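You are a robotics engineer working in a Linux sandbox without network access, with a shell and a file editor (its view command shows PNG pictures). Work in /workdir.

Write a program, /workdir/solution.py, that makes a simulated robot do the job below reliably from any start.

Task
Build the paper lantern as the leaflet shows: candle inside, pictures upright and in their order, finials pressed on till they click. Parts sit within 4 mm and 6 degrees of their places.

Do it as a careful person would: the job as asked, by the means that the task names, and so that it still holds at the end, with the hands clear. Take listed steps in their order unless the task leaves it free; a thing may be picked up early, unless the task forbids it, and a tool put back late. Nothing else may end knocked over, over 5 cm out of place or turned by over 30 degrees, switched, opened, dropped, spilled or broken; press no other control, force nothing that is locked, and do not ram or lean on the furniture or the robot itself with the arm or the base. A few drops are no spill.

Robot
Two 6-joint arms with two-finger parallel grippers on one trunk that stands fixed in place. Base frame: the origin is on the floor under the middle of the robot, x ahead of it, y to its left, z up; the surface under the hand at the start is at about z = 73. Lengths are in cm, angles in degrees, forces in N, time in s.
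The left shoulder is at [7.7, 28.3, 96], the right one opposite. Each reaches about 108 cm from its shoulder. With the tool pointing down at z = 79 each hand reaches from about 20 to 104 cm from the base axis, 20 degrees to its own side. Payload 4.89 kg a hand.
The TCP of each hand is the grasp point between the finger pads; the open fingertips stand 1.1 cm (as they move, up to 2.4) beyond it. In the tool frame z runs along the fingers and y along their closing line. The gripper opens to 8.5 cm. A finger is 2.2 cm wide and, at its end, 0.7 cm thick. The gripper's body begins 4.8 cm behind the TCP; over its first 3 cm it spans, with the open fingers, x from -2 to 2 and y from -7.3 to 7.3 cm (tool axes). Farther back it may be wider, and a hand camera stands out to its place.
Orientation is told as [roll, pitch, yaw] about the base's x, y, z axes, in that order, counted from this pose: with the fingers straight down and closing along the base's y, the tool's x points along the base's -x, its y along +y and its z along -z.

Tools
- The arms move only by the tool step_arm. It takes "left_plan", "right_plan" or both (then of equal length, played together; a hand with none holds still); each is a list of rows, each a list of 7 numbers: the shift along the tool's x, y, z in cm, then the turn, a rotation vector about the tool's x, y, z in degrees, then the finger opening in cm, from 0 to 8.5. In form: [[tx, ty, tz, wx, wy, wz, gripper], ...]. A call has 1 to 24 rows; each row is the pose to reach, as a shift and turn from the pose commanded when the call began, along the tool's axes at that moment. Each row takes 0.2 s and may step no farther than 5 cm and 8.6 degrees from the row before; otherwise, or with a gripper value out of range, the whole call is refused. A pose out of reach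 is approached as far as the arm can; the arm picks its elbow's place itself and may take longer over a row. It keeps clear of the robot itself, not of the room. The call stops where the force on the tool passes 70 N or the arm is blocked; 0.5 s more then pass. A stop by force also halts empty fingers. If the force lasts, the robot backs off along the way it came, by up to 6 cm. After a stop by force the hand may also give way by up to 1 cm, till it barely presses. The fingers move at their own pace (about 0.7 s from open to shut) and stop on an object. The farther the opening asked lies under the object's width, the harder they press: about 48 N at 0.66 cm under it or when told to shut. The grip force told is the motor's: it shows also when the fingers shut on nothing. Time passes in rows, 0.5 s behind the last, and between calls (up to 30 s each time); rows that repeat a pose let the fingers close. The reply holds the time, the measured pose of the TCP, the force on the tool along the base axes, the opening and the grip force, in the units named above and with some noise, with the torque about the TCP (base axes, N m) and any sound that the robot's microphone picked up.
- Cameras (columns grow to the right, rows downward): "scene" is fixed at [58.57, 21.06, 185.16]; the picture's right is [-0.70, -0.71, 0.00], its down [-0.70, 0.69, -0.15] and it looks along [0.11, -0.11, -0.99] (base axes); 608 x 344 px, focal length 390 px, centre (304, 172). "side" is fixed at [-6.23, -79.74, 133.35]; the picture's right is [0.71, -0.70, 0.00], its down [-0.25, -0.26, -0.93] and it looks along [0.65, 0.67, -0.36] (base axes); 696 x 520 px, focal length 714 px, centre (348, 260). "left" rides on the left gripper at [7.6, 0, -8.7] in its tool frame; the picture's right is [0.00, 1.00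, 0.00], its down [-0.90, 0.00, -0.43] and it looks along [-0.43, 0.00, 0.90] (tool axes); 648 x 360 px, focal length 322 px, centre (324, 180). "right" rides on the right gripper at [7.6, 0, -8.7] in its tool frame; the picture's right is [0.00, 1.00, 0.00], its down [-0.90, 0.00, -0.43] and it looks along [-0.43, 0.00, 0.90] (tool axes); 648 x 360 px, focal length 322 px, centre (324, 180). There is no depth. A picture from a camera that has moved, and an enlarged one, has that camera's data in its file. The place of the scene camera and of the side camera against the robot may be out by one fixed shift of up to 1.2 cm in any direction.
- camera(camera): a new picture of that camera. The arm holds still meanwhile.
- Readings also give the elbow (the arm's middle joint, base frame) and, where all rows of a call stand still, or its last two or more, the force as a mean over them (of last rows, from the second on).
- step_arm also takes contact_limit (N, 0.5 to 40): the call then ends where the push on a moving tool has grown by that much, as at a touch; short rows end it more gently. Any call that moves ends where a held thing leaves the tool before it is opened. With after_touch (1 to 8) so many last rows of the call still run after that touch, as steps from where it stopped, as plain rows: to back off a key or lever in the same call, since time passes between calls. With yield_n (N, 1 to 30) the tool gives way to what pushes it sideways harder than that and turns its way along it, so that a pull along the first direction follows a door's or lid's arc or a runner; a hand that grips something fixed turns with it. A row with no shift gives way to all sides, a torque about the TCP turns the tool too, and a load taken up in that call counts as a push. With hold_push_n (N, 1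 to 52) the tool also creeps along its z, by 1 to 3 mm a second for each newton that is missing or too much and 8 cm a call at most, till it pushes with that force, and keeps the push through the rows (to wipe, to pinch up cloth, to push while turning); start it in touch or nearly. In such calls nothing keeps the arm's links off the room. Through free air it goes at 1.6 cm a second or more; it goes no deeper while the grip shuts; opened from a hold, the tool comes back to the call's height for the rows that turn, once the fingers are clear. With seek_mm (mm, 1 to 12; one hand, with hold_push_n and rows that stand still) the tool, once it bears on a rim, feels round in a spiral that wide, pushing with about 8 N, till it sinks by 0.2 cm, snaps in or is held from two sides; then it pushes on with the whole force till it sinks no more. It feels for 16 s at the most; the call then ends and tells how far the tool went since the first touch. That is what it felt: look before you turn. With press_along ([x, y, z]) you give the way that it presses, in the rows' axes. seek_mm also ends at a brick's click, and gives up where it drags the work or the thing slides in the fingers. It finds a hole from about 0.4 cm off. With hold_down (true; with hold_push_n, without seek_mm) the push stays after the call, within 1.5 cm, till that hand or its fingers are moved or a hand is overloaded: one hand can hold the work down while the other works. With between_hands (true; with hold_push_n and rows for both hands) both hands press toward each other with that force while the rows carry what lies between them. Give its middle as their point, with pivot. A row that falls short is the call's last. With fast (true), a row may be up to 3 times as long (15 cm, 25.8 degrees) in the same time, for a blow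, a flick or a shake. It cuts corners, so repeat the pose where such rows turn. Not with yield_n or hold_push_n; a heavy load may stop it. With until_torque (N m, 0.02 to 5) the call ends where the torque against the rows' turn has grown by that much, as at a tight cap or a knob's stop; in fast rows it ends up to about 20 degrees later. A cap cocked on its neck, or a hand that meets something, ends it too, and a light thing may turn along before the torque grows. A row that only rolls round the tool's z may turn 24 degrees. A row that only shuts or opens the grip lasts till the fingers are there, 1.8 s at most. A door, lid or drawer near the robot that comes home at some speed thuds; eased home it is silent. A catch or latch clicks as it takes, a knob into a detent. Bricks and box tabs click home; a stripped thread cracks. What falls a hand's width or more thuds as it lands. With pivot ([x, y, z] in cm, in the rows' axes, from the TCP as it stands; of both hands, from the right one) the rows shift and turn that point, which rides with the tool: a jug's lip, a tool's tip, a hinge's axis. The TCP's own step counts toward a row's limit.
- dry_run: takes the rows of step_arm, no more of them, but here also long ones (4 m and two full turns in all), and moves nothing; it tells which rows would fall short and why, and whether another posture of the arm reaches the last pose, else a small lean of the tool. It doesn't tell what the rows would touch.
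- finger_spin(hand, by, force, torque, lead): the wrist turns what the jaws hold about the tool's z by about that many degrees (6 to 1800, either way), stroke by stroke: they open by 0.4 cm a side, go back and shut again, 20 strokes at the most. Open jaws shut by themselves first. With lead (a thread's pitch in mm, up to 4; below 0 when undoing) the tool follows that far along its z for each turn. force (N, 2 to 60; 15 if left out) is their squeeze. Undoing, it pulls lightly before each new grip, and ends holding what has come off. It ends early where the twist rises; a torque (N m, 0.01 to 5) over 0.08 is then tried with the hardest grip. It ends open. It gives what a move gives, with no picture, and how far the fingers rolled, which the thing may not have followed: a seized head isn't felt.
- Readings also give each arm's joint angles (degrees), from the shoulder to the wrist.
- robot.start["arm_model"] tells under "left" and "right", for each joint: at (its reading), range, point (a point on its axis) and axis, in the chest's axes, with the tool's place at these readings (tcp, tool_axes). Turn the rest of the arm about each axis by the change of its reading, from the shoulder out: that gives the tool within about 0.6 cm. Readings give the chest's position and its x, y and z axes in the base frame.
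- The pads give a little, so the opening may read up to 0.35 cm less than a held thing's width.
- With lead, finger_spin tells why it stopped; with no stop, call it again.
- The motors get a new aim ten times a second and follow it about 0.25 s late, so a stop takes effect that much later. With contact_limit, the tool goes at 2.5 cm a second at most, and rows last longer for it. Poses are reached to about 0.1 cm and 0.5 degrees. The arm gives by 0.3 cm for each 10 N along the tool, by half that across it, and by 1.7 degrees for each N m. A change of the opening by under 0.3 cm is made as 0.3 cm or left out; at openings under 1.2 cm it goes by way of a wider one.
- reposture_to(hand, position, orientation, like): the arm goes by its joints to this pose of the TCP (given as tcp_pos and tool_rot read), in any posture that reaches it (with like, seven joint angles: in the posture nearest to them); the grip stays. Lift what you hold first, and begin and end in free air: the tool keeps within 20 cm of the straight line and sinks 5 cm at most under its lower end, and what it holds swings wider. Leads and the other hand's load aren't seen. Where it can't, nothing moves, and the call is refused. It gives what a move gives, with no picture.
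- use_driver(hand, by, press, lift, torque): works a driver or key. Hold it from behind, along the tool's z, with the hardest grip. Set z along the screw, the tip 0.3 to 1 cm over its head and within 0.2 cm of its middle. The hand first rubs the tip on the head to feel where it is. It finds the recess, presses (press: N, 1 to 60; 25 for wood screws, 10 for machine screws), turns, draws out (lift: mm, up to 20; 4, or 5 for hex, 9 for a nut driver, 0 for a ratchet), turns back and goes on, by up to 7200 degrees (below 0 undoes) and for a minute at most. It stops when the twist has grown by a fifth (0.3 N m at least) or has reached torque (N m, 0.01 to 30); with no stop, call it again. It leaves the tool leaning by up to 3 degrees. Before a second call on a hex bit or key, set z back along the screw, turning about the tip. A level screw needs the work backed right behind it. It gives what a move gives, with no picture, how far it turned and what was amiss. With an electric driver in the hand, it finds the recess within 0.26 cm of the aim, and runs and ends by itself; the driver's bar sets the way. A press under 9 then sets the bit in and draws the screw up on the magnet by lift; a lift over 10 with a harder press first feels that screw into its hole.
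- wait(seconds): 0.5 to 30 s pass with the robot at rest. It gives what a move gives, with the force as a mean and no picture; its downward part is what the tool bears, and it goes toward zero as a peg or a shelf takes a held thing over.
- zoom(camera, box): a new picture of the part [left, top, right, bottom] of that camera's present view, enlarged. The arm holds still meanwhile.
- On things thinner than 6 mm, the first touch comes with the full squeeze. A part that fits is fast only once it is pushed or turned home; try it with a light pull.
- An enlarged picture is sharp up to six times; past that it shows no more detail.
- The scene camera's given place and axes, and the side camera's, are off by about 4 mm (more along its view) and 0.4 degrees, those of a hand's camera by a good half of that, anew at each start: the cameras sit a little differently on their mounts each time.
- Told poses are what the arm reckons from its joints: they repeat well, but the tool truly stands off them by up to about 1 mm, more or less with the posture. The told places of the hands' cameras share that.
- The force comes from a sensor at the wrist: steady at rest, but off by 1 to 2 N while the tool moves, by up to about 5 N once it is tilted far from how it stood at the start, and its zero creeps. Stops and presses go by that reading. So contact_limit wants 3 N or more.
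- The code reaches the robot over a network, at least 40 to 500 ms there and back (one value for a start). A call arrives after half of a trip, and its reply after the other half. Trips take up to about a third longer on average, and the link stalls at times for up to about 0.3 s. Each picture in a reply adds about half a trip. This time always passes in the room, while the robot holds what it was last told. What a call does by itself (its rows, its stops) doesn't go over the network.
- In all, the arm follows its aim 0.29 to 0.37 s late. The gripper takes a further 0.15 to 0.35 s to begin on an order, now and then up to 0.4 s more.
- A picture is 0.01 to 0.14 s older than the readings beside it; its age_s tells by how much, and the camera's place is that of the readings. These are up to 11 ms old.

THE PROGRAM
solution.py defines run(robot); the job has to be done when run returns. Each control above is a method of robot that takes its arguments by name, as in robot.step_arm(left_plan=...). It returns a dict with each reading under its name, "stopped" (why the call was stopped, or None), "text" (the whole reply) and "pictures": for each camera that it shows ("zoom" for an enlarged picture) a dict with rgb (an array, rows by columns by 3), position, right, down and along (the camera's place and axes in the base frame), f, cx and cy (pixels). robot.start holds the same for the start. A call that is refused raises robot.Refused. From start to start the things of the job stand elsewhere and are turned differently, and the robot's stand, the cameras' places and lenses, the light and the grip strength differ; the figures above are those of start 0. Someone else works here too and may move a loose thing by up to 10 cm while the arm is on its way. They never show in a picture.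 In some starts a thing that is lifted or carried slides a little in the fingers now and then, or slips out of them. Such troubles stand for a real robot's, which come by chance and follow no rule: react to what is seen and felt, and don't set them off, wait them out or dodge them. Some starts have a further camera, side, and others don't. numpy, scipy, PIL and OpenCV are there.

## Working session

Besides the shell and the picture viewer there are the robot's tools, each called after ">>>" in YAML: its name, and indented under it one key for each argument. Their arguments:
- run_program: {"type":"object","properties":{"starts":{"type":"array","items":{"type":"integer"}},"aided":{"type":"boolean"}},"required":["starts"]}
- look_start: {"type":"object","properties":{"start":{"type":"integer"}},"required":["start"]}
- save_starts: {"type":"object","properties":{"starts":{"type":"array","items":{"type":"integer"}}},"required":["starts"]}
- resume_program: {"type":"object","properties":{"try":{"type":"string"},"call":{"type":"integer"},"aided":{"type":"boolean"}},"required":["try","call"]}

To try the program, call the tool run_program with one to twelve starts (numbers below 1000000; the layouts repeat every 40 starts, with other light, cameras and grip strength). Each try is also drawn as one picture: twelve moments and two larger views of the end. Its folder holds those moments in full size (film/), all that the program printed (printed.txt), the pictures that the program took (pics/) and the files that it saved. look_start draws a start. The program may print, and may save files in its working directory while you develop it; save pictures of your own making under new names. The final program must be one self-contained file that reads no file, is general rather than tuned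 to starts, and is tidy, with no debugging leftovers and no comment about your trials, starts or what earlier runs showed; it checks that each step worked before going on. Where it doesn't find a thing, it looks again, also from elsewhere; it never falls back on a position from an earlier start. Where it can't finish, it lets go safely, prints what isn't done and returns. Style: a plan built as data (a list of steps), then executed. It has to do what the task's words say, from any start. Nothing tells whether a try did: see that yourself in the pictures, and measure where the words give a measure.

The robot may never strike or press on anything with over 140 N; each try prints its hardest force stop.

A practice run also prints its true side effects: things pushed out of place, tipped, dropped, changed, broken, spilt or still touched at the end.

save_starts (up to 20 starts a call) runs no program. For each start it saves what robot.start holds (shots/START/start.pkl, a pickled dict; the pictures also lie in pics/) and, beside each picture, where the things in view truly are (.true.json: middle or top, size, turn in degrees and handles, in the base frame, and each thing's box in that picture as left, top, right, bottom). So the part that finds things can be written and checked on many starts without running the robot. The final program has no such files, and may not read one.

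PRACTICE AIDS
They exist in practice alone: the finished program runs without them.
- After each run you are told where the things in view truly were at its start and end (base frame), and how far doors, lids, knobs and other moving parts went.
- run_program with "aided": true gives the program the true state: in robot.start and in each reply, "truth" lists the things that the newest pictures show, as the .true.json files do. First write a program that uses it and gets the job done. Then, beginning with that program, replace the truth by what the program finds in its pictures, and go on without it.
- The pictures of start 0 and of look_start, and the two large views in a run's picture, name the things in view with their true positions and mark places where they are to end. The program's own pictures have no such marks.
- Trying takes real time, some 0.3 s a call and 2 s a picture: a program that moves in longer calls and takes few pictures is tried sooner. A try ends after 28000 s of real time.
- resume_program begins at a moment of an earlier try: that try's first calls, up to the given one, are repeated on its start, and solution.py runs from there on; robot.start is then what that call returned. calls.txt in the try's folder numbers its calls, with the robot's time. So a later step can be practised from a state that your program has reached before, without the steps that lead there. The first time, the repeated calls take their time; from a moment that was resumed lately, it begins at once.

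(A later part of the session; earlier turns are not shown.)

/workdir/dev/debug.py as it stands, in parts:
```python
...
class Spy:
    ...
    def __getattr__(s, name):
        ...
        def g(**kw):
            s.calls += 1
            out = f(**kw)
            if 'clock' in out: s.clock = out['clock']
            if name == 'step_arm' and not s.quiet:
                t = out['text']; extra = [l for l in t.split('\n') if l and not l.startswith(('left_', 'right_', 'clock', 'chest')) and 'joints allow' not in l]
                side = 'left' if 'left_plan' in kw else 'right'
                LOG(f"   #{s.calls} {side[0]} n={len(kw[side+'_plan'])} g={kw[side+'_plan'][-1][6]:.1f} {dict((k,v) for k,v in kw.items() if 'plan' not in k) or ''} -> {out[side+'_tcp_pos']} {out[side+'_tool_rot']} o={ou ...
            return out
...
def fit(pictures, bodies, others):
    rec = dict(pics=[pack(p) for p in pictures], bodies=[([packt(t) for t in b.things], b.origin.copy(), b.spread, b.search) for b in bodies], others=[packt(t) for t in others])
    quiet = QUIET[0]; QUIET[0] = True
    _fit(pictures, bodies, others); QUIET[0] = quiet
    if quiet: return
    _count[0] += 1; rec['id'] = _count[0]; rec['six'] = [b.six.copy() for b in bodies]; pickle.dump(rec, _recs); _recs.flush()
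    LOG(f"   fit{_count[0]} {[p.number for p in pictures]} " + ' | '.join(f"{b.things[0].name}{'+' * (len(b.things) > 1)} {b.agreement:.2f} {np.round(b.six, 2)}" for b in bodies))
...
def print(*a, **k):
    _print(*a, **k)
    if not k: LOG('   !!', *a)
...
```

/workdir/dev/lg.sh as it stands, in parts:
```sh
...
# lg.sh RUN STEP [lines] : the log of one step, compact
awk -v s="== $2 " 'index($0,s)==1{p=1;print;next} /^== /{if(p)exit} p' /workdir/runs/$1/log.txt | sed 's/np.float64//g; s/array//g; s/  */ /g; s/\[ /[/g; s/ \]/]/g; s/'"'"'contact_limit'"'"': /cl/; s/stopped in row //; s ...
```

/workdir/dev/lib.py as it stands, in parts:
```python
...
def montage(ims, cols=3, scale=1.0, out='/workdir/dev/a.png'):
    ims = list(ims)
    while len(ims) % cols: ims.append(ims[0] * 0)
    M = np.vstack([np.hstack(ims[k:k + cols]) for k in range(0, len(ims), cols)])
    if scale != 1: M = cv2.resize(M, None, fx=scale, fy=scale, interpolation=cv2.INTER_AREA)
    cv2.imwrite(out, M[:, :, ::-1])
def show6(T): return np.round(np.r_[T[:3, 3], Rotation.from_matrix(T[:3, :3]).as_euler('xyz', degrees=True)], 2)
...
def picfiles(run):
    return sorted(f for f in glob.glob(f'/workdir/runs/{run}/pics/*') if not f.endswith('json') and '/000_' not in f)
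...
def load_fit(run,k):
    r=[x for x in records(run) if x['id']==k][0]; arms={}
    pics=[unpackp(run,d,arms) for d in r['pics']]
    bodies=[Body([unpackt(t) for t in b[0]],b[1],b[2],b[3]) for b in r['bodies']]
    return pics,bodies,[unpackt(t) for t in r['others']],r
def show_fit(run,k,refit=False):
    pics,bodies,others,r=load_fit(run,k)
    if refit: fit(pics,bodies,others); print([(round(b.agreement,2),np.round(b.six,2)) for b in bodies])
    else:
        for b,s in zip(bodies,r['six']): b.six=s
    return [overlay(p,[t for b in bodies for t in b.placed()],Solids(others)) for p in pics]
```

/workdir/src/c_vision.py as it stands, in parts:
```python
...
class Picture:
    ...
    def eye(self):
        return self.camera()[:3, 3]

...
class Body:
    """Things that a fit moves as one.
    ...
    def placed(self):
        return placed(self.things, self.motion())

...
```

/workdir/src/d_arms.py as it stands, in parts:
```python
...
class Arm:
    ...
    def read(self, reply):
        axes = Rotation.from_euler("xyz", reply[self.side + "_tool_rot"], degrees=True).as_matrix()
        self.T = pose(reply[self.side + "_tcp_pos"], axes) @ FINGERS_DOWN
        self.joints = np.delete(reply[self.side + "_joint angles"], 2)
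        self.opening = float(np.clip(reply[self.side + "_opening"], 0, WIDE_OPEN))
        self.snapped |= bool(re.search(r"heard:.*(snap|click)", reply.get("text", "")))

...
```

```bash
cd /workdir && grep -B7 "!! the .* has left" runs/016_start50/log.txt | sed 's/  */ /g; s/, /,/g; s/.contact_limit.: /cl/; s/stopped in row//; s/np.float64//; s/array//' | cut -c1-230; grep -A4 "!! the holder has left" runs/016_start50/log.txt | grep likely | cut -c1-150; grep -n "heard" runs/016_start*/log.txt | grep -v snap | sed 's/.*start\([0-9]*\).*\(#[0-9]* . n=[0-9]*\).*heard/\1 \2 heard/' | cut -c1-80
```

```text
 fit40 [24] holder 0.74 [-0. 0.05 -0.02 0. 0. 0. ]
 #55 l n=3 g=7.0 -> [73.77,13.41,82.93] [0.1,-12.0,-20.1] o=7.06 F=[-0.2,-0.4,0.0] 
 #56 l n=18 g=7.0 {cl7} -> [75.04,12.96,76.61] [0.1,-12.0,-20.1] o=7.06 F=[0.0,-0.4,0.4] 
 fit41 [25] holder 0.78 [-0.02 0.06 -0.04 0. 0. 0. ]
 #58 l n=2 g=0.0 -> [75.03,12.96,76.61] [0.1,-12.0,-20.1] o=4.84 F=[0.1,-0.6,0.2] 
 #59 l n=10 g=0.0 {cl15} -> [75.02,12.96,80.12] [0.1,-12.0,-20.1] o=3.28 F=[-0.3,-0.5,-0.3]  9 (left hand): the held thing left the tool; 
 #60 l n=2 g=0.0 {cl15} -> [75.02,12.97,80.65] [0.1,-12.0,-20.1] o=0.0 F=[-0.3,-0.2,-0.5] 
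 !! the holder has left the fingers: looking for it
--
 #66 l n=7 g=8.5 -> [73.73,13.4,82.93] [0.0,-12.0,-19.8] o=8.5 F=[0.2,-0.6,0.3] 
 fit43 [28] holder 0.76 [-0.01 0.11 -0.02 0. 0. 0. ]
 #68 l n=3 g=7.0 -> [73.73,13.4,82.93] [0.0,-12.0,-19.8] o=7.06 F=[-0.1,-0.6,0.5] 
 #69 l n=18 g=7.0 {cl7} -> [75.0,12.98,76.57] [0.0,-12.0,-19.8] o=7.06 F=[0.2,-0.2,0.4] 
 fit44 [29] holder 0.84 [ 0.02 -0.01 -0.05 0. 0. 0. ]
 #71 l n=2 g=0.0 -> [74.99,12.99,76.57] [0.0,-12.0,-19.9] o=4.84 F=[0.1,-0.7,0.6] 
 #72 l n=9 g=0.0 {cl15} -> [75.0,12.99,79.52] [0.0,-12.0,-19.9] o=1.68 F=[0.2,-0.6,0.1]  7 (left hand): the held thing left the tool; 
 !! the holder has left the fingers: looking for it
--
 #418 r n=16 g=4.7 -> [67.54,-48.11,84.04] [0.1,0.0,87.4] o=4.68 F=[-0.2,0.0,-0.5] 
 fit112 [135] strip 1.00 [-0.1 -0.1 -0. 0.13 0. 0.46]
 #420 r n=3 g=2.2 -> [67.66,-48.23,84.06] [0.1,0.0,87.9] o=2.18 F=[-0.6,-0.4,-0.3] 
 #421 r n=18 g=2.2 {cl7} -> [67.63,-48.14,77.58] [0.1,0.0,87.9] o=2.18 F=[-0.3,-0.4,0.1] 
 fit113 [136] strip 0.97 [ 0.05 -0.01 0. 0.16 0. -0.03]
 #423 r n=2 g=0.0 -> [67.68,-48.22,77.58] [0.1,0.0,87.9] o=0.47 F=[-0.4,-0.5,0.1] 
 #424 r n=10 g=0.0 {cl15} -> [67.67,-48.2,80.73] [0.1,0.0,87.9] o=0.0 F=[-0.4,-0.7,-0.5]  8 (right hand): the held thing left the tool; 
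 !! the strip has left the fingers: looking for it
   likely sought [26] (75.4,12.7,0):0.38 (84.2,21.1,0):0.15 0.1s
   likely sought [30] (75.3,12.7,0):0.39 (84.3,21.1,0):0.14 0.0s
42 #448 l n=5 heard: pop
42 #477 l n=2 heard: thud
59 #524 l n=5 heard: pop, thud
78 #458 l n=5 heard: pop
```

```bash
cd /workdir && python - <<'EOF'
exec(open('/workdir/dev/lib.py').read())
ims=show_fit('016_start44',53)+show_fit('016_start44',55)+show_fit('016_start71',76)+show_fit('016_start71',77)
f=picfiles('016_start50'); ims+=[cv2.imread(f[136])[:,:,::-1]]
f=picfiles('016_start48'); ims+=[cv2.imread(f[11])[:,:,::-1]]
ims+=show_fit('016_start50',41)
montage(ims[:9],3,0.85)
EOF
```

```text
(no output)
```

View /workdir/dev/a.png

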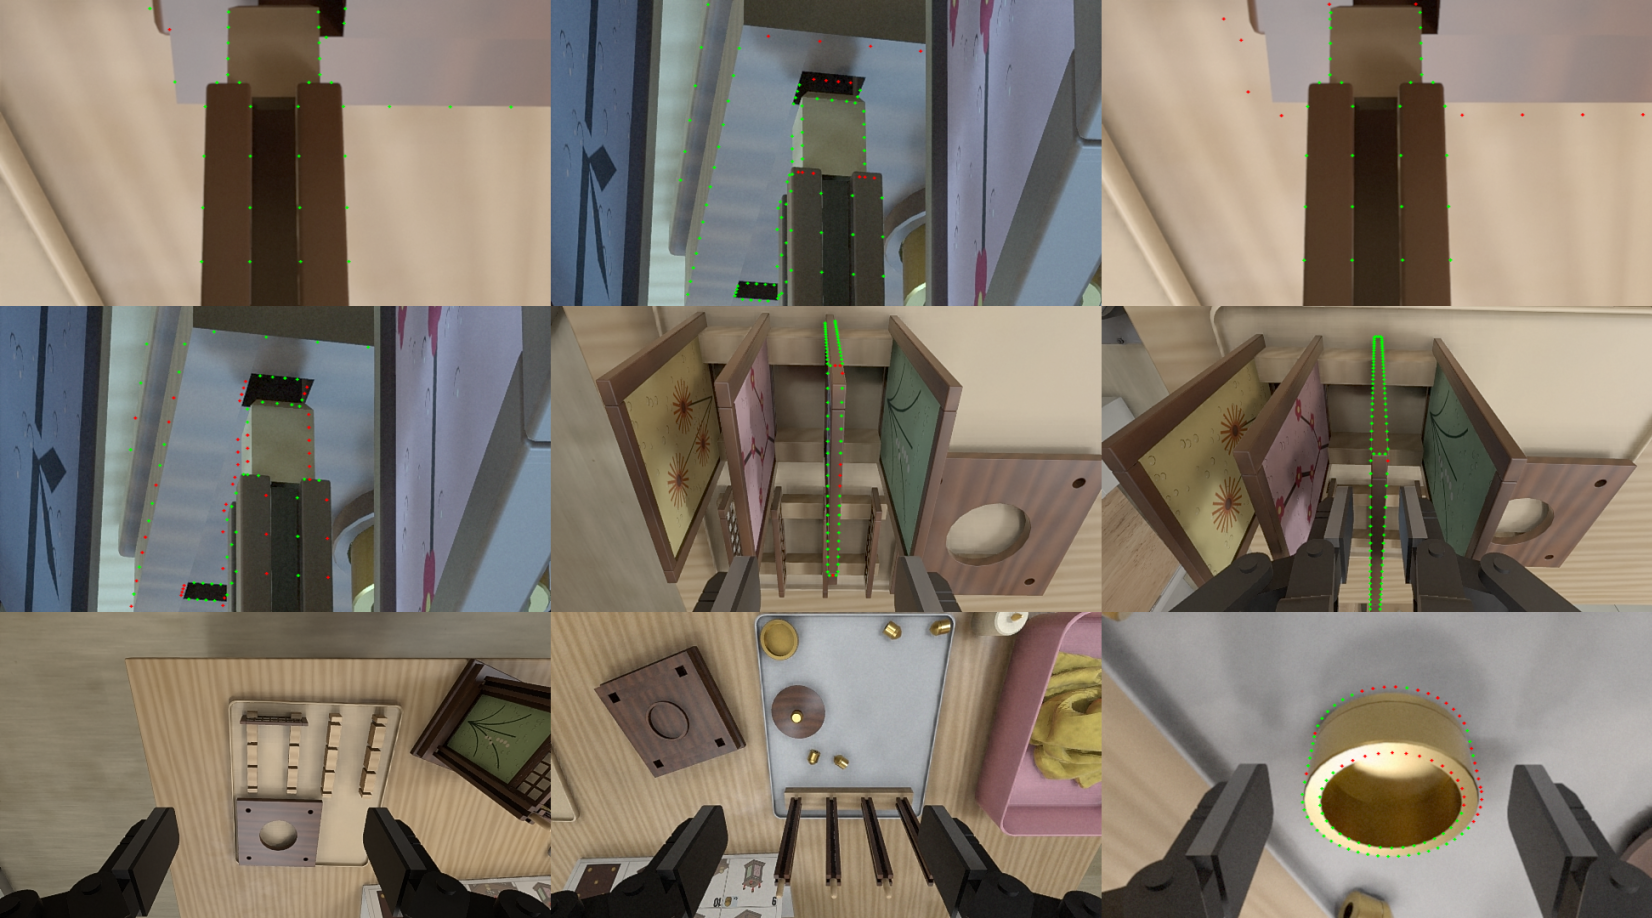

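```bash
cd /workdir && grep -h calib runs/016_start*/log.txt | sed 's/array//g; s/  */ /g; s/, /,/g' | cut -c1-190; python - <<'EOF'
exec(open('/workdir/dev/lib.py').read())
for k in (52,53,55):
    pics,bodies,others,r=load_fit('016_start44',k)
    for p in pics:
        out=[]
        for b in bodies:
            c=Body(b.things,b.origin,(2,2,2,0.01,0.01,2),(0.5,0.5,0.5,0,0,1)); fit([p],[c],others+[t for o in bodies if o is not b for t in o.things])
            out.append(f'{c.agreement:.2f} {show6(c.placed()[0].T)}')
        print(k,p.arm.side,np.round(p.eye(),1),round(p.focal),*out)
EOF
```

```text
 calib [0.026 0.02 0.018 0.025 0.013 0.014 0.017 0.012] [([-0.11,0.07,0.47,0.11,-0.1 ,-0.1 ]),([-0.06,0.02,-0.27,0.05,-0.14,-0.09])] [76.32 18.5 73.16 0. 0. 11.2 ]
 calib [0.024 0.018 0.018 0.024 0.026 0.009 0.021 0.014] [([-0.11,0.14,0.25,0.22,-0.06,-0.18]),([ 0.03,-0.05,-0.15,0.06,-0.01,0.08])] [ 82.12 11.68 73.11 0. 0. -39.77]
 calib [0.016 0.02 0.014 0.014 0.02 0.023] [([ 0.14,0.17,0.07,-0.07,-0.04,0.01]),([-0.03,-0.13,0.04,0.14,0.06,-0.1 ])] [87.51 3.44 73.15 0. 0. 19.17]
 calib [0.031 0.021 0.018 0.016 0.021 0.02 ] [([-0.07,-0.04,0.44,0.02,0.06,-0. ]),([ 0.19,-0.14,0.02,-0.14,0.05,0.07])] [ 87.67 -11.95 72.63 0. 0. 13.13]
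 calib [0.02 0.02 0.024 0.023 0.025 0.013 0.021 0.021] [([-0.08,0.09,0.21,0.24,0.07,0.1 ]),([ 0.23,-0.05,-0.21,0.1 ,0.07,-0.02])] [80.62 20.64 72.99 0. 0. 29.69]
 calib [0.015 0.018 0.02 0.012 0.014 0.023 0.026 0.021 0.019 0.026] [([ 0.08,0.01,-0.14,-0.1 ,0.06,-0.14]),([-0.13,0. ,-0.25,0.1 ,-0.07,0.12])] [75.91 -0.32 72.95 0. 0. 36.66]
 calib [0.019 0.023 0.019 0.017 0.022 0.011] [([ 0.01,0.28,0.14,0.07,0.04,-0.03]),([ 0.12,0.01,-0.16,0.01,-0.01,-0. ])] [ 88.97 -9.8 73.12 0. 0. -42.78]
 calib [0.015 0.016 0.01 0.016 0.019 0.016] [([-0.17,0.02,0.15,-0.05,-0.05,0.08]),([ 0.11,0.28,0.07,-0.01,0.05,-0.03])] [82.93 7.2 73.01 0. 0. 7.77]
 calib [0.018 0.016 0.019 0.013 0.016 0.02 0.021 0.027] [([ 0.05,0.01,0.24,0.19,-0.01,-0.11]),([ 0.28,0.01,-0.03,0.08,0.18,-0. ])] [82.96 14.21 72.95 0. 0. 29.33]
 calib [0.029 0.022 0.018 0.026 0.024 0.038] [([ 0.02,-0.16,-0.22,0.09,0.09,-0. ]),([ 0.08,-0.02,-0.04,-0.12,-0.02,0.02])] [86.81 1.96 72.61 0. 0. 19.27]
 calib [0.02 0.022 0.021 0.023 0.021 0.021] [([ 0.04,0.03,-0.16,-0.1 ,0.01,0.11]),([-0.14,0.09,0.03,0.08,-0.02,-0.04])] [ 85.96 -1.71 72.89 0. 0. -19.32]
 calib [0.029 0.026 0.033 0.026 0.021 0.021] [([ 0.01,0.08,-0. ,-0.04,-0.13,-0.12]),([-0.05,-0.13,-0.08,-0.21,-0.14,-0.08])] [ 89.15 14.21 72.77 0. 0. -19.04]
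52 left [67.1  4.5 94. ] 969 1.00 [ 78.67   2.39  81.33  -0.39  -0.45 -10.57] 0.00 [ 74.33   8.81  72.98  -0.25  -0.37 -10.69]
52 right [ 78.7 -21.8  90.2] 714 0.90 [ 78.57   2.62  81.3   -0.17  -0.45 -10.79] 0.96 [ 74.26   8.33  73.18  -0.25  -0.37 -10.54]
52 right [ 78.7 -21.8  90.2] 373 0.73 [ 78.57   2.9   81.25   0.55  -0.45 -11.49] 0.96 [ 74.27   8.32  73.19  -0.25  -0.37 -10.63]
53 left [67.2  4.1 89.3] 1228 1.00 [ 78.75   1.98  76.6   -0.59  -0.64 -10.51] 0.52 [ 74.49   8.82  72.81  -0.25  -0.37 -10.59]
53 right [ 78.7 -21.8  90.2] 1507 1.00 [ 78.65   1.79  76.67  -0.86  -0.63 -10.24] 0.99 [ 74.24   8.32  73.16  -0.25  -0.37 -10.49]
55 left [67.3  4.1 89.4] 1229 1.00 [ 78.75   2.07  76.67  -0.14  -0.5  -10.61] 0.57 [ 74.51   8.81  72.77  -0.25  -0.37 -10.66]
55 right [ 78.7 -21.8  90.2] 1500 1.00 [ 78.64   1.93  76.72  -0.6   -0.5  -10.15] 0.99 [ 74.25   8.33  73.16  -0.25  -0.37 -10.5 ]
```

```bash
cd /workdir && wc -l src/* && cat src/a_geometry.py src/b_shapes.py
```

```text
  192 src/a_geometry.py
  219 src/b_shapes.py
  325 src/c_vision.py
  302 src/d_arms.py
  275 src/e_survey.py
  112 src/f_holds.py
  363 src/g_joining.py
  161 src/h_plan.py
 1949 total
"""Builds the paper lantern of the leaflet with two arms.

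One hand carries each part while the other hand's camera watches it, so that the part and
its seat are measured together just before they are joined.  Lengths are cm, angles degrees.
"""
import collections
import functools
import itertools
import math
import re

import cv2
import numpy as np
from scipy.ndimage import gaussian_filter1d, maximum_filter
from scipy.spatial.transform import Rotation

X, Y, Z = np.eye(3)


# ---------------------------------------------------------------- poses

def pose(position=(0, 0, 0), axes=None):
    T = np.eye(4)
    T[:3, 3] = position
    if axes is not None:
        T[:3, :3] = axes
    return T


def turn(axis, degrees):
    return pose(axes=Rotation.from_rotvec(np.multiply(axis, degrees), degrees=True).as_matrix())


def upright(position, yaw=0.0):
    return pose(position) @ turn(Z, yaw)


def nudge(six):
    """A small motion: three shifts, then a rotation vector."""
    return pose(six[:3], Rotation.from_rotvec(six[3:], degrees=True).as_matrix())


def inverse(T):
    return pose(-T[:3, :3].T @ T[:3, 3], T[:3, :3].T)


def rigid(T):
    """The pose without the rounding errors that its axes have gathered."""
    left, _, right = np.linalg.svd(T[:3, :3])
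    return pose(T[:3, 3], left @ right)


def difference(A, B):
    """The six numbers of the motion from A to B, in A's axes."""
    D = inverse(A) @ B
    return np.r_[D[:3, 3], Rotation.from_matrix(D[:3, :3]).as_rotvec(degrees=True)]


def apart(A, B):
    six = difference(A, B)
    return np.linalg.norm(six[:3]), np.linalg.norm(six[3:])


def apply(T, points):
    return np.asarray(points, float) @ T[:3, :3].T + T[:3, 3]


def raised(T, height):
    return pose(Z * height) @ T


def yaw_of(T):
    return math.degrees(math.atan2(T[1, 0], T[0, 0]))


def tilt_of(T):
    return math.degrees(math.acos(min(1.0, max(-1.0, T[2, 2]))))


def unit(v):
    return v / (np.linalg.norm(v, axis=-1, keepdims=True) + 1e-12)


def direction(degrees):
    return np.array([math.cos(math.radians(degrees)), math.sin(math.radians(degrees)), 0.0])


FINGERS_DOWN = pose(axes=np.diag([-1.0, 1.0, -1.0]))


def hand_pose(position, yaw, lean=0.0, roll=0.0):
    """Fingers down, then leaning towards the heading yaw; a negative lean lifts the camera."""
    return upright(position, yaw) @ turn(X, roll) @ turn(Y, -lean) @ FINGERS_DOWN


# ---------------------------------------------------------------- the arms' build

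SHOULDER = np.array([6.0, 42.0, 96.0])
UPPER_ARM, FOREARM, SIDE_STEP, WRIST, HAND = 42.5, 39.2, 13.4, 10.0, 24.2
JOINT_RANGE = np.array([[-120, 120], [-60, 105], [14, 150], [10, 255], [22, 158], [-171, 171]], float)
MIRROR = {"left": np.eye(4), "right": np.diag([1.0, -1.0, 1.0, 1.0])}
CAMERA_SINE = 0.43
CAMERA_COSINE = math.sqrt(1 - CAMERA_SINE ** 2)
CAMERA = pose([7.6, 0, -8.7], np.array([[0, 1, 0], [-CAMERA_COSINE, 0, -CAMERA_SINE],
                                        [-CAMERA_SINE, 0, CAMERA_COSINE]]).T)
VIEW_SIZE, VIEW_FOCAL = np.array([648.0, 360.0]), 321.5


def cross(a, b):
    return np.array([a[1] * b[2] - a[2] * b[1], a[2] * b[0] - a[0] * b[2], a[0] * b[1] - a[1] * b[0]])


def forward(side, joints):
    """The tool's pose and the arm's links as balls (x, y, z, radius)."""
    q = np.radians(joints)
    out = np.array([math.cos(q[0]), -math.sin(q[0]), 0.0])
    across = cross(Z, out)

    def ray(angle):
        return Z * math.cos(angle) + out * math.sin(angle)

    bend = q[1] + q[2] - q[3] + math.pi / 2
    link = ray(bend)
    along = ray(bend + math.pi / 2) * math.sin(q[4]) - across * math.cos(q[4])
    elbow = SHOULDER + UPPER_ARM * ray(q[1])
    first = elbow + FOREARM * ray(q[1] + q[2])
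    second = first - SIDE_STEP * across
    third = second + WRIST * link
    x = -link * math.cos(q[5]) + cross(along, link) * math.sin(q[5])
    T = pose(third + HAND * along, np.array([x, cross(along, x), along]).T)
    balls = [(*(elbow + (first - elbow) * s), 5.0) for s in np.linspace(0, 1, 8)]
    balls += [(*(SHOULDER + (elbow - SHOULDER) * s - 13.7 * across), 7.0) for s in (0.5, 0.75, 1.0)]
    balls += [(*p, 4.8) for p in (first + 1.5 * across, (first + second) / 2, second, second - 2 * link,
                                  (second + third) / 2, third, third - 2 * along)]
    M = MIRROR[side]
    return M @ T @ M, np.array(balls) @ M


def joints_for(side, T):
    """The elbow-up joint angles that reach T with some room to spare, or None."""
    T = MIRROR[side] @ T @ MIRROR[side]
    x, along = T[:3, 0], T[:3, 2]
    third = T[:3, 3] - HAND * along - SHOULDER
    spread = math.hypot(third[0], third[1])
    if spread < SIDE_STEP + 1:
        return None
    heading = math.atan2(third[1], third[0]) + math.asin(SIDE_STEP / spread)
    out = np.array([math.cos(heading), math.sin(heading), 0.0])
    bend = math.atan2(-along[2], along @ out)
    link = Z * math.cos(bend) + out * math.sin(bend)
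    first = third - WRIST * link
    reach, rise = first @ out, first[2]
    cosine = (reach ** 2 + rise ** 2 - UPPER_ARM ** 2 - FOREARM ** 2) / (2 * UPPER_ARM * FOREARM)
    if abs(cosine) > 1:
        return None
    elbow = math.acos(cosine)
    lift = math.atan2(reach, rise) - math.atan2(FOREARM * math.sin(elbow), UPPER_ARM + FOREARM * cosine)
    q = np.degrees([-heading, lift, elbow, lift + elbow + math.pi / 2 - bend,
                    math.acos(min(1.0, max(-1.0, -along @ cross(Z, out)))),
                    math.atan2(x @ cross(along, link), -x @ link)])
    return q if np.all((q >= JOINT_RANGE[:, 0]) & (q <= JOINT_RANGE[:, 1])) else None


def fingertip(opening):
    """How far the fingertips stand beyond the TCP at this opening."""
    return 2.4 - 5.7 * (1 - math.sqrt(1 - ((opening / 2 - 0.6) / 5.7) ** 2))


@functools.lru_cache(64)
def hand_balls(opening):
    """The gripper and its camera as balls in the tool's frame."""
    half, tip = opening / 2, fingertip(opening)
    balls = [(8.3, 0, -9.8, 2.0), (5.4, 0, -11.3, 1.0), (-3.9, 0, -9.6, 1.9)]
    balls += [(0, 0, z, 3.9) for z in (-11.5, -14.5, -17.5, -20.5)]
    balls += [(2.5 * math.cos(a), 2.5 * math.sin(a), -9.2, 1.4) for a in np.arange(8) * math.pi / 4]
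    balls += [(0, y, -6.8, 2.1) for y in (-2, 0, 2)]
    for s in (-1, 1):
        balls += [(x, s * (half + 0.35), tip - 0.35, 0.35) for x in (-0.72, 0, 0.72)]
        balls += [(x, s * (half + 0.55), tip - z, 0.55) for x in (-0.55, 0.55) for z in (1.3, 2.2, 3.1)]
        knuckle, elbow = np.array([half + 1.5, tip - 4.9]), np.array([5.3 + 0.1 * half, -7.2 - 0.2 * half])
        balls += [(0, s * y, z, 1.35) for y, z in np.linspace(knuckle, elbow, 4)]
        balls += [(x, s * y, z, 0.7) for x in (-1.25, 1.25)
                  for y, z in np.linspace([half + 0.7, tip - 4.6], [1.6, -6.5], 3)]
    return np.array(balls)


def moved_balls(T, balls):
    return np.c_[apply(T, balls[:, :3]), balls[:, 3]]


def ball_gap(a, b):
    return (np.linalg.norm(a[:, None, :3] - b[None, :, :3], axis=2) - a[:, 3:] - b[:, 3]).min()


# ---------------------------------------------------------------- shapes

def block(x, y, z):
    """A solid between three pairs of bounds: middle, half sizes, corner radius."""
    low, high = np.array([x, y, z], float).T
    return [*(low + high) / 2, *(high - low) / 2, 0.0]


def drum(radius, z):
    return [0, 0, (z[0] + z[1]) / 2, radius, radius, (z[1] - z[0]) / 2, radius]


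def outline(solid, grow=0.0):
    """Points whose hull is the solid."""
    if solid[6]:
        around = [(solid[6] + grow) * direction(angle) for angle in range(0, 360, 20)]
    else:
        around = [(x * (solid[3] + grow), y * (solid[4] + grow), 0) for x in (-1, 1) for y in (-1, 1)]
    return np.vstack([np.add(around, solid[:3] + side * (solid[5] + grow) * Z) for side in (-1, 1)])


def edge_row(point, tangent, face, other_face, smooth=False, shade=0):
    """A point of an edge between two faces; shade is -1 where it is darker beyond the first."""
    return [*point, *tangent, *face, *other_face, float(smooth), shade]


def spaced(half, spacing):
    count = max(1, round(2 * half / spacing))
    return (np.arange(count) + 0.5) / count * 2 * half - half


def block_edges(solid, spacing=0.5, keep=lambda point, axis: True):
    middle, half, axes, rows = np.array(solid[:3]), solid[3:6], np.eye(3), []
    for k in range(3):
        i, j = (k + 1) % 3, (k + 2) % 3
        for a, b, s in itertools.product((-1, 1), (-1, 1), spaced(half[k], spacing)):
            point = middle + a * half[i] * axes[i] + b * half[j] * axes[j] + s * axes[k]
            if keep(point, k):
                rows.append(edge_row(point, axes[k], a * axes[i], b * axes[j]))
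    return rows


def lathe_edges(profile, spacing=0.3, facets=48, creases=()):
    """The edges of a turned body; the profile runs upward over its outside as (radius, height)."""
    profile, rows, step = np.array(profile, float), [], 360 / facets
    runs = np.diff(profile, axis=0)
    normals = unit(np.c_[runs[:, 1], -runs[:, 0]])

    def spun(pair, angle):
        return pair[0] * direction(angle) + pair[1] * Z

    for angle in np.arange(facets) * step:
        for k, (run, normal) in enumerate(zip(runs, normals)):
            if k and profile[k, 0] > 0:
                rows.append(edge_row(spun(profile[k], angle), direction(angle + 90), spun(normals[k - 1], angle),
                                     spun(normal, angle), smooth=k not in creases))
            if run[1] > 0.2:
                rows += [edge_row(spun(profile[k] + run / 2 + s * unit(run), angle), spun(unit(run), angle),
                                  spun(normal, angle - step / 2), spun(normal, angle + step / 2), smooth=True)
                         for s in spaced(np.linalg.norm(run) / 2, spacing)]
    return rows


def round_hole(x, y, z, radius, count, shade=0):
    return [edge_row(np.array([x, y, z]) + radius * direction(a), direction(a + 90), Z, -direction(a), shade=shade)
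            for a in np.arange(count) * 360 / count]


def square_hole(x, y, z, half):
    return [edge_row(np.array([x, y, z]) + half * (direction(a) + s * direction(a + 90)), direction(a + 90),
                     Z, -direction(a), shade=-1) for a in (0, 90, 180, 270) for s in (-0.6, -0.2, 0.2, 0.6)]


class Shape:
    """A body's solids, which block hands and sight, and the edges that a camera can see of it."""

    def __init__(self, solids, edges=()):
        self.solids = np.array(solids, float)
        self.edges = np.array(edges, float).reshape(-1, 14)
        low = (self.solids[:, :3] - self.solids[:, 3:6]).min(0)
        high = (self.solids[:, :3] + self.solids[:, 3:6]).max(0)
        self.middle = (low + high) / 2
        self.corners = outline(np.array(block(*zip(low, high))))

    def balls(self):
        """Balls that cover the body while it is carried."""
        rows = []
        for solid in self.solids:
            radius = max(0.8, min(solid[3:6]))
            spans = [np.linspace(-max(h - radius, 0), max(h - radius, 0), max(1, math.ceil(h / radius - 0.01)))
                     for h in solid[3:6]]
            rows += [(*(solid[:3] + p), radius) for p in itertools.product(*spans)]
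        return np.array(rows)


PITCH, DECK, TENON, POST_TOP, PIN_TOP = 5.5, 3.0, 1.8, 18.8, 21.0
PANEL_HEIGHT, STRIP_HEIGHT = 13.4, 3.4
CORNERS = [(PITCH, PITCH), (-PITCH, PITCH), (-PITCH, -PITCH), (PITCH, -PITCH)]


def plinth_shape():
    foot, body = block((-8, 8), (-8, 8), (0, 1.2)), block((-7.5, 7.5), (-7.5, 7.5), (1.2, DECK))
    edges = block_edges(foot, 1.6, lambda p, k: p[2] > 1.1) + block_edges(body, 1.0, lambda p, k: p[2] > DECK - 0.1)
    return Shape([foot, body, drum(3.0, (DECK, DECK + 0.7))],
                 edges + [row for x, y in CORNERS for row in square_hole(x, y, DECK, 0.635)])


def post_shape():
    ribs = [block(x, y, (TENON, POST_TOP)) for x in ((-0.9, -0.31), (0.31, 0.9)) for y in ((-0.9, -0.31), (0.31, 0.9))]
    tenon = block((-0.625, 0.625), (-0.625, 0.625), (0.1, TENON))
    edges = block_edges(tenon, 0.3, lambda p, k: k == 2)
    edges += [edge_row(0.52 * direction(a) + s * direction(a + 90), direction(a + 90), unit(direction(a) - Z), -Z, True)
              for a in (0, 90, 180, 270) for s in (-0.3, 0, 0.3)]
    for rib in ribs:
        edges += block_edges(rib, 0.8, lambda p, k: k == 2 and max(abs(p[:2])) > 0.8)
        edges += block_edges(rib, 0.3, lambda p, k: k < 2 and (p[2] > TENON + 1 or max(abs(p[:2])) > 0.8))
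    edges += lathe_edges([(0.39, POST_TOP), (0.39, PIN_TOP - 0.2), (0.27, PIN_TOP), (0, PIN_TOP)], 0.3, 16, creases=(2,))
    core, pin = block((-0.4, 0.4), (-0.4, 0.4), (TENON, POST_TOP)), drum(0.39, (POST_TOP, PIN_TOP))
    return Shape(ribs + [core, tenon, pin], edges)


def pane_shape(height):
    body = block((-5, 5), (-0.25, 0.25), (0, height))
    return Shape([body], block_edges(body, 0.5, lambda p, k: k != 1) + block_edges(body, 0.17, lambda p, k: k == 1))


def frame_shape():
    body = block((-7.5, 7.5), (-7.5, 7.5), (0, 1))
    return Shape([body], block_edges(body, 0.8) + round_hole(0, 0, 1, 3.5, 32)
                 + [row for x, y in CORNERS for row in round_hole(x, y, 1, 0.43, 10, shade=-1)])


def tray_shape(x, y, extras):
    """A tray with a low rim between these bounds, and what is fixed in it."""
    rims = [block(x, (v - 0.13, v + 0.13), (0, 1)) for v in y] + [block((v - 0.13, v + 0.13), y, (0, 1)) for v in x]
    edges = block_edges(block(x, y, (0, 0.9)), 2.0, lambda p, k: p[2] > 0.8)
    return Shape([block(x, y, (0, TRAY_FLOOR))] + rims + extras, edges)


TABLE, TRAY_FLOOR = 73.0, 0.4
FINIAL_RADIUS, FINIAL_LENGTH = 0.9, 2.45
LID_PLUG, LID_TOP, KNOB_TOP = 0.6, 0.9, 3.6
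PLINTH, POST, FRAME = plinth_shape(), post_shape(), frame_shape()
PANEL, STRIP = pane_shape(PANEL_HEIGHT), pane_shape(STRIP_HEIGHT)
HOLDER = Shape([drum(2.5, (0, 2.2))],
               lathe_edges([(0, 0), (2.48, 0), (2.48, 2.18), (0, 2.18)]) + round_hole(0, 0, 2.2, 2.0, 36))
CANDLE = Shape([drum(1.9, (0, 6.0)), drum(0.35, (6.0, 8.0))],
               lathe_edges([(0, 0), (1.9, 0), (1.9, 5.85), (1.75, 6.0), (0, 6.0)], creases=(2,)))
FINIAL = Shape([drum(FINIAL_RADIUS, (0, 1.8)), drum(0.55, (1.8, FINIAL_LENGTH))],
               lathe_edges([(0, 0), (FINIAL_RADIUS, 0), (FINIAL_RADIUS, 1.3), (0.95, 1.65), (0.6, 2.12),
                            (0.12, FINIAL_LENGTH), (0, FINIAL_LENGTH)], 0.15, 36, creases=(1,)))
LID = Shape([drum(3.4, (0, LID_PLUG)), drum(4.1, (LID_PLUG, LID_TOP)), drum(0.9, (2.0, KNOB_TOP))],
            lathe_edges([(0, LID_PLUG), (4.1, LID_PLUG), (4.1, LID_TOP), (0, LID_TOP)], creases=(2,))
            + lathe_edges([(0.9, 2.0), (0.9, 3.2), (0.6, KNOB_TOP), (0, KNOB_TOP)], 0.3, 24, creases=(2,)))
STAND = tray_shape((-28.6, 3.4), (-13.3, 13.3), [block((-1.7, 1.7), (-11, 11), (TRAY_FLOOR, 2.3))])
RACK = tray_shape((-2.7, 29.8), (-19.6, 7.0), [block((-1.3, 13.3), (-4.1, 4.1), (TRAY_FLOOR, 3.4)),
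                                               block((-1.3, 13.3), (-16.9, -8.7), (TRAY_FLOOR, 2.0))])


class Thing:
    def __init__(self, name, shape, T):
        self.name, self.shape, self.T = name, shape, T

    def middle(self):
        return apply(self.T, self.shape.middle)

    def corners(self):
        return apply(self.T, self.shape.corners)


def placed(things, motion):
    return [Thing(thing.name, thing.shape, motion @ thing.T) for thing in things]


class Solids:
    """The solids of some things where they stand, for tests of room and of sight."""

    def __init__(self, things):
        rows = [(inverse(t.T @ pose(s[:3])), s[3:6], s[6]) for t in things for s in t.shape.solids]
        self.into = np.array([r[0] for r in rows]).reshape(-1, 4, 4)
        self.half = np.array([r[1] for r in rows]).reshape(-1, 1, 3)
        self.radius = np.array([r[2] for r in rows]).reshape(-1, 1)

    def local(self, points):
        return points @ self.into[:, :3, :3].transpose(0, 2, 1) + self.into[:, None, :3, 3]

    def gaps(self, balls):
        """For each ball, its distance from the nearest solid."""
        over = np.abs(self.local(balls[:, :3])) - self.half
        x, y, z = over[..., 0] + self.radius, over[..., 1] + self.radius, over[..., 2]
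        flat = np.hypot(np.maximum(x, 0), np.maximum(y, 0)) + np.minimum(np.maximum(x, y), 0) - self.radius
        distance = np.hypot(np.maximum(flat, 0), np.maximum(z, 0)) + np.minimum(np.maximum(flat, z), 0)
        return distance.min(0, initial=99.0) - balls[:, 3]

    def gap(self, balls):
        return self.gaps(balls).min()

    def hide(self, points, eye, grow=0.0):
        """For each point, whether a solid stands between it and the eye."""
        start = self.local(points)
        run = self.local(eye[None]) - start
        run[np.abs(run) < 1e-9] = 1e-9
        half = self.half + grow - 0.3 * self.radius[..., None] * (X + Y) * (grow < 0)
        a, b = (-half - start) / run, (half - start) / run
        enter, leave = np.minimum(a, b).max(2), np.maximum(a, b).min(2)
        return ((enter < leave) & (leave > 0) & (enter < 1)).any(0)


def balls_hide(balls, points, eye, grow=0.15):
    balls = balls[np.linalg.norm(balls[:, :3] - eye, axis=1) > balls[:, 3] + 1.0]
    run = points - eye
    length = np.linalg.norm(run, axis=1, keepdims=True)
    centres = balls[:, :3] - eye
    along = run / length @ centres.T
    nearest = np.clip(along, 0, length)
    return ((centres ** 2).sum(1) - 2 * along * nearest + nearest ** 2 < (balls[:, 3] + grow) ** 2).any(1)
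```

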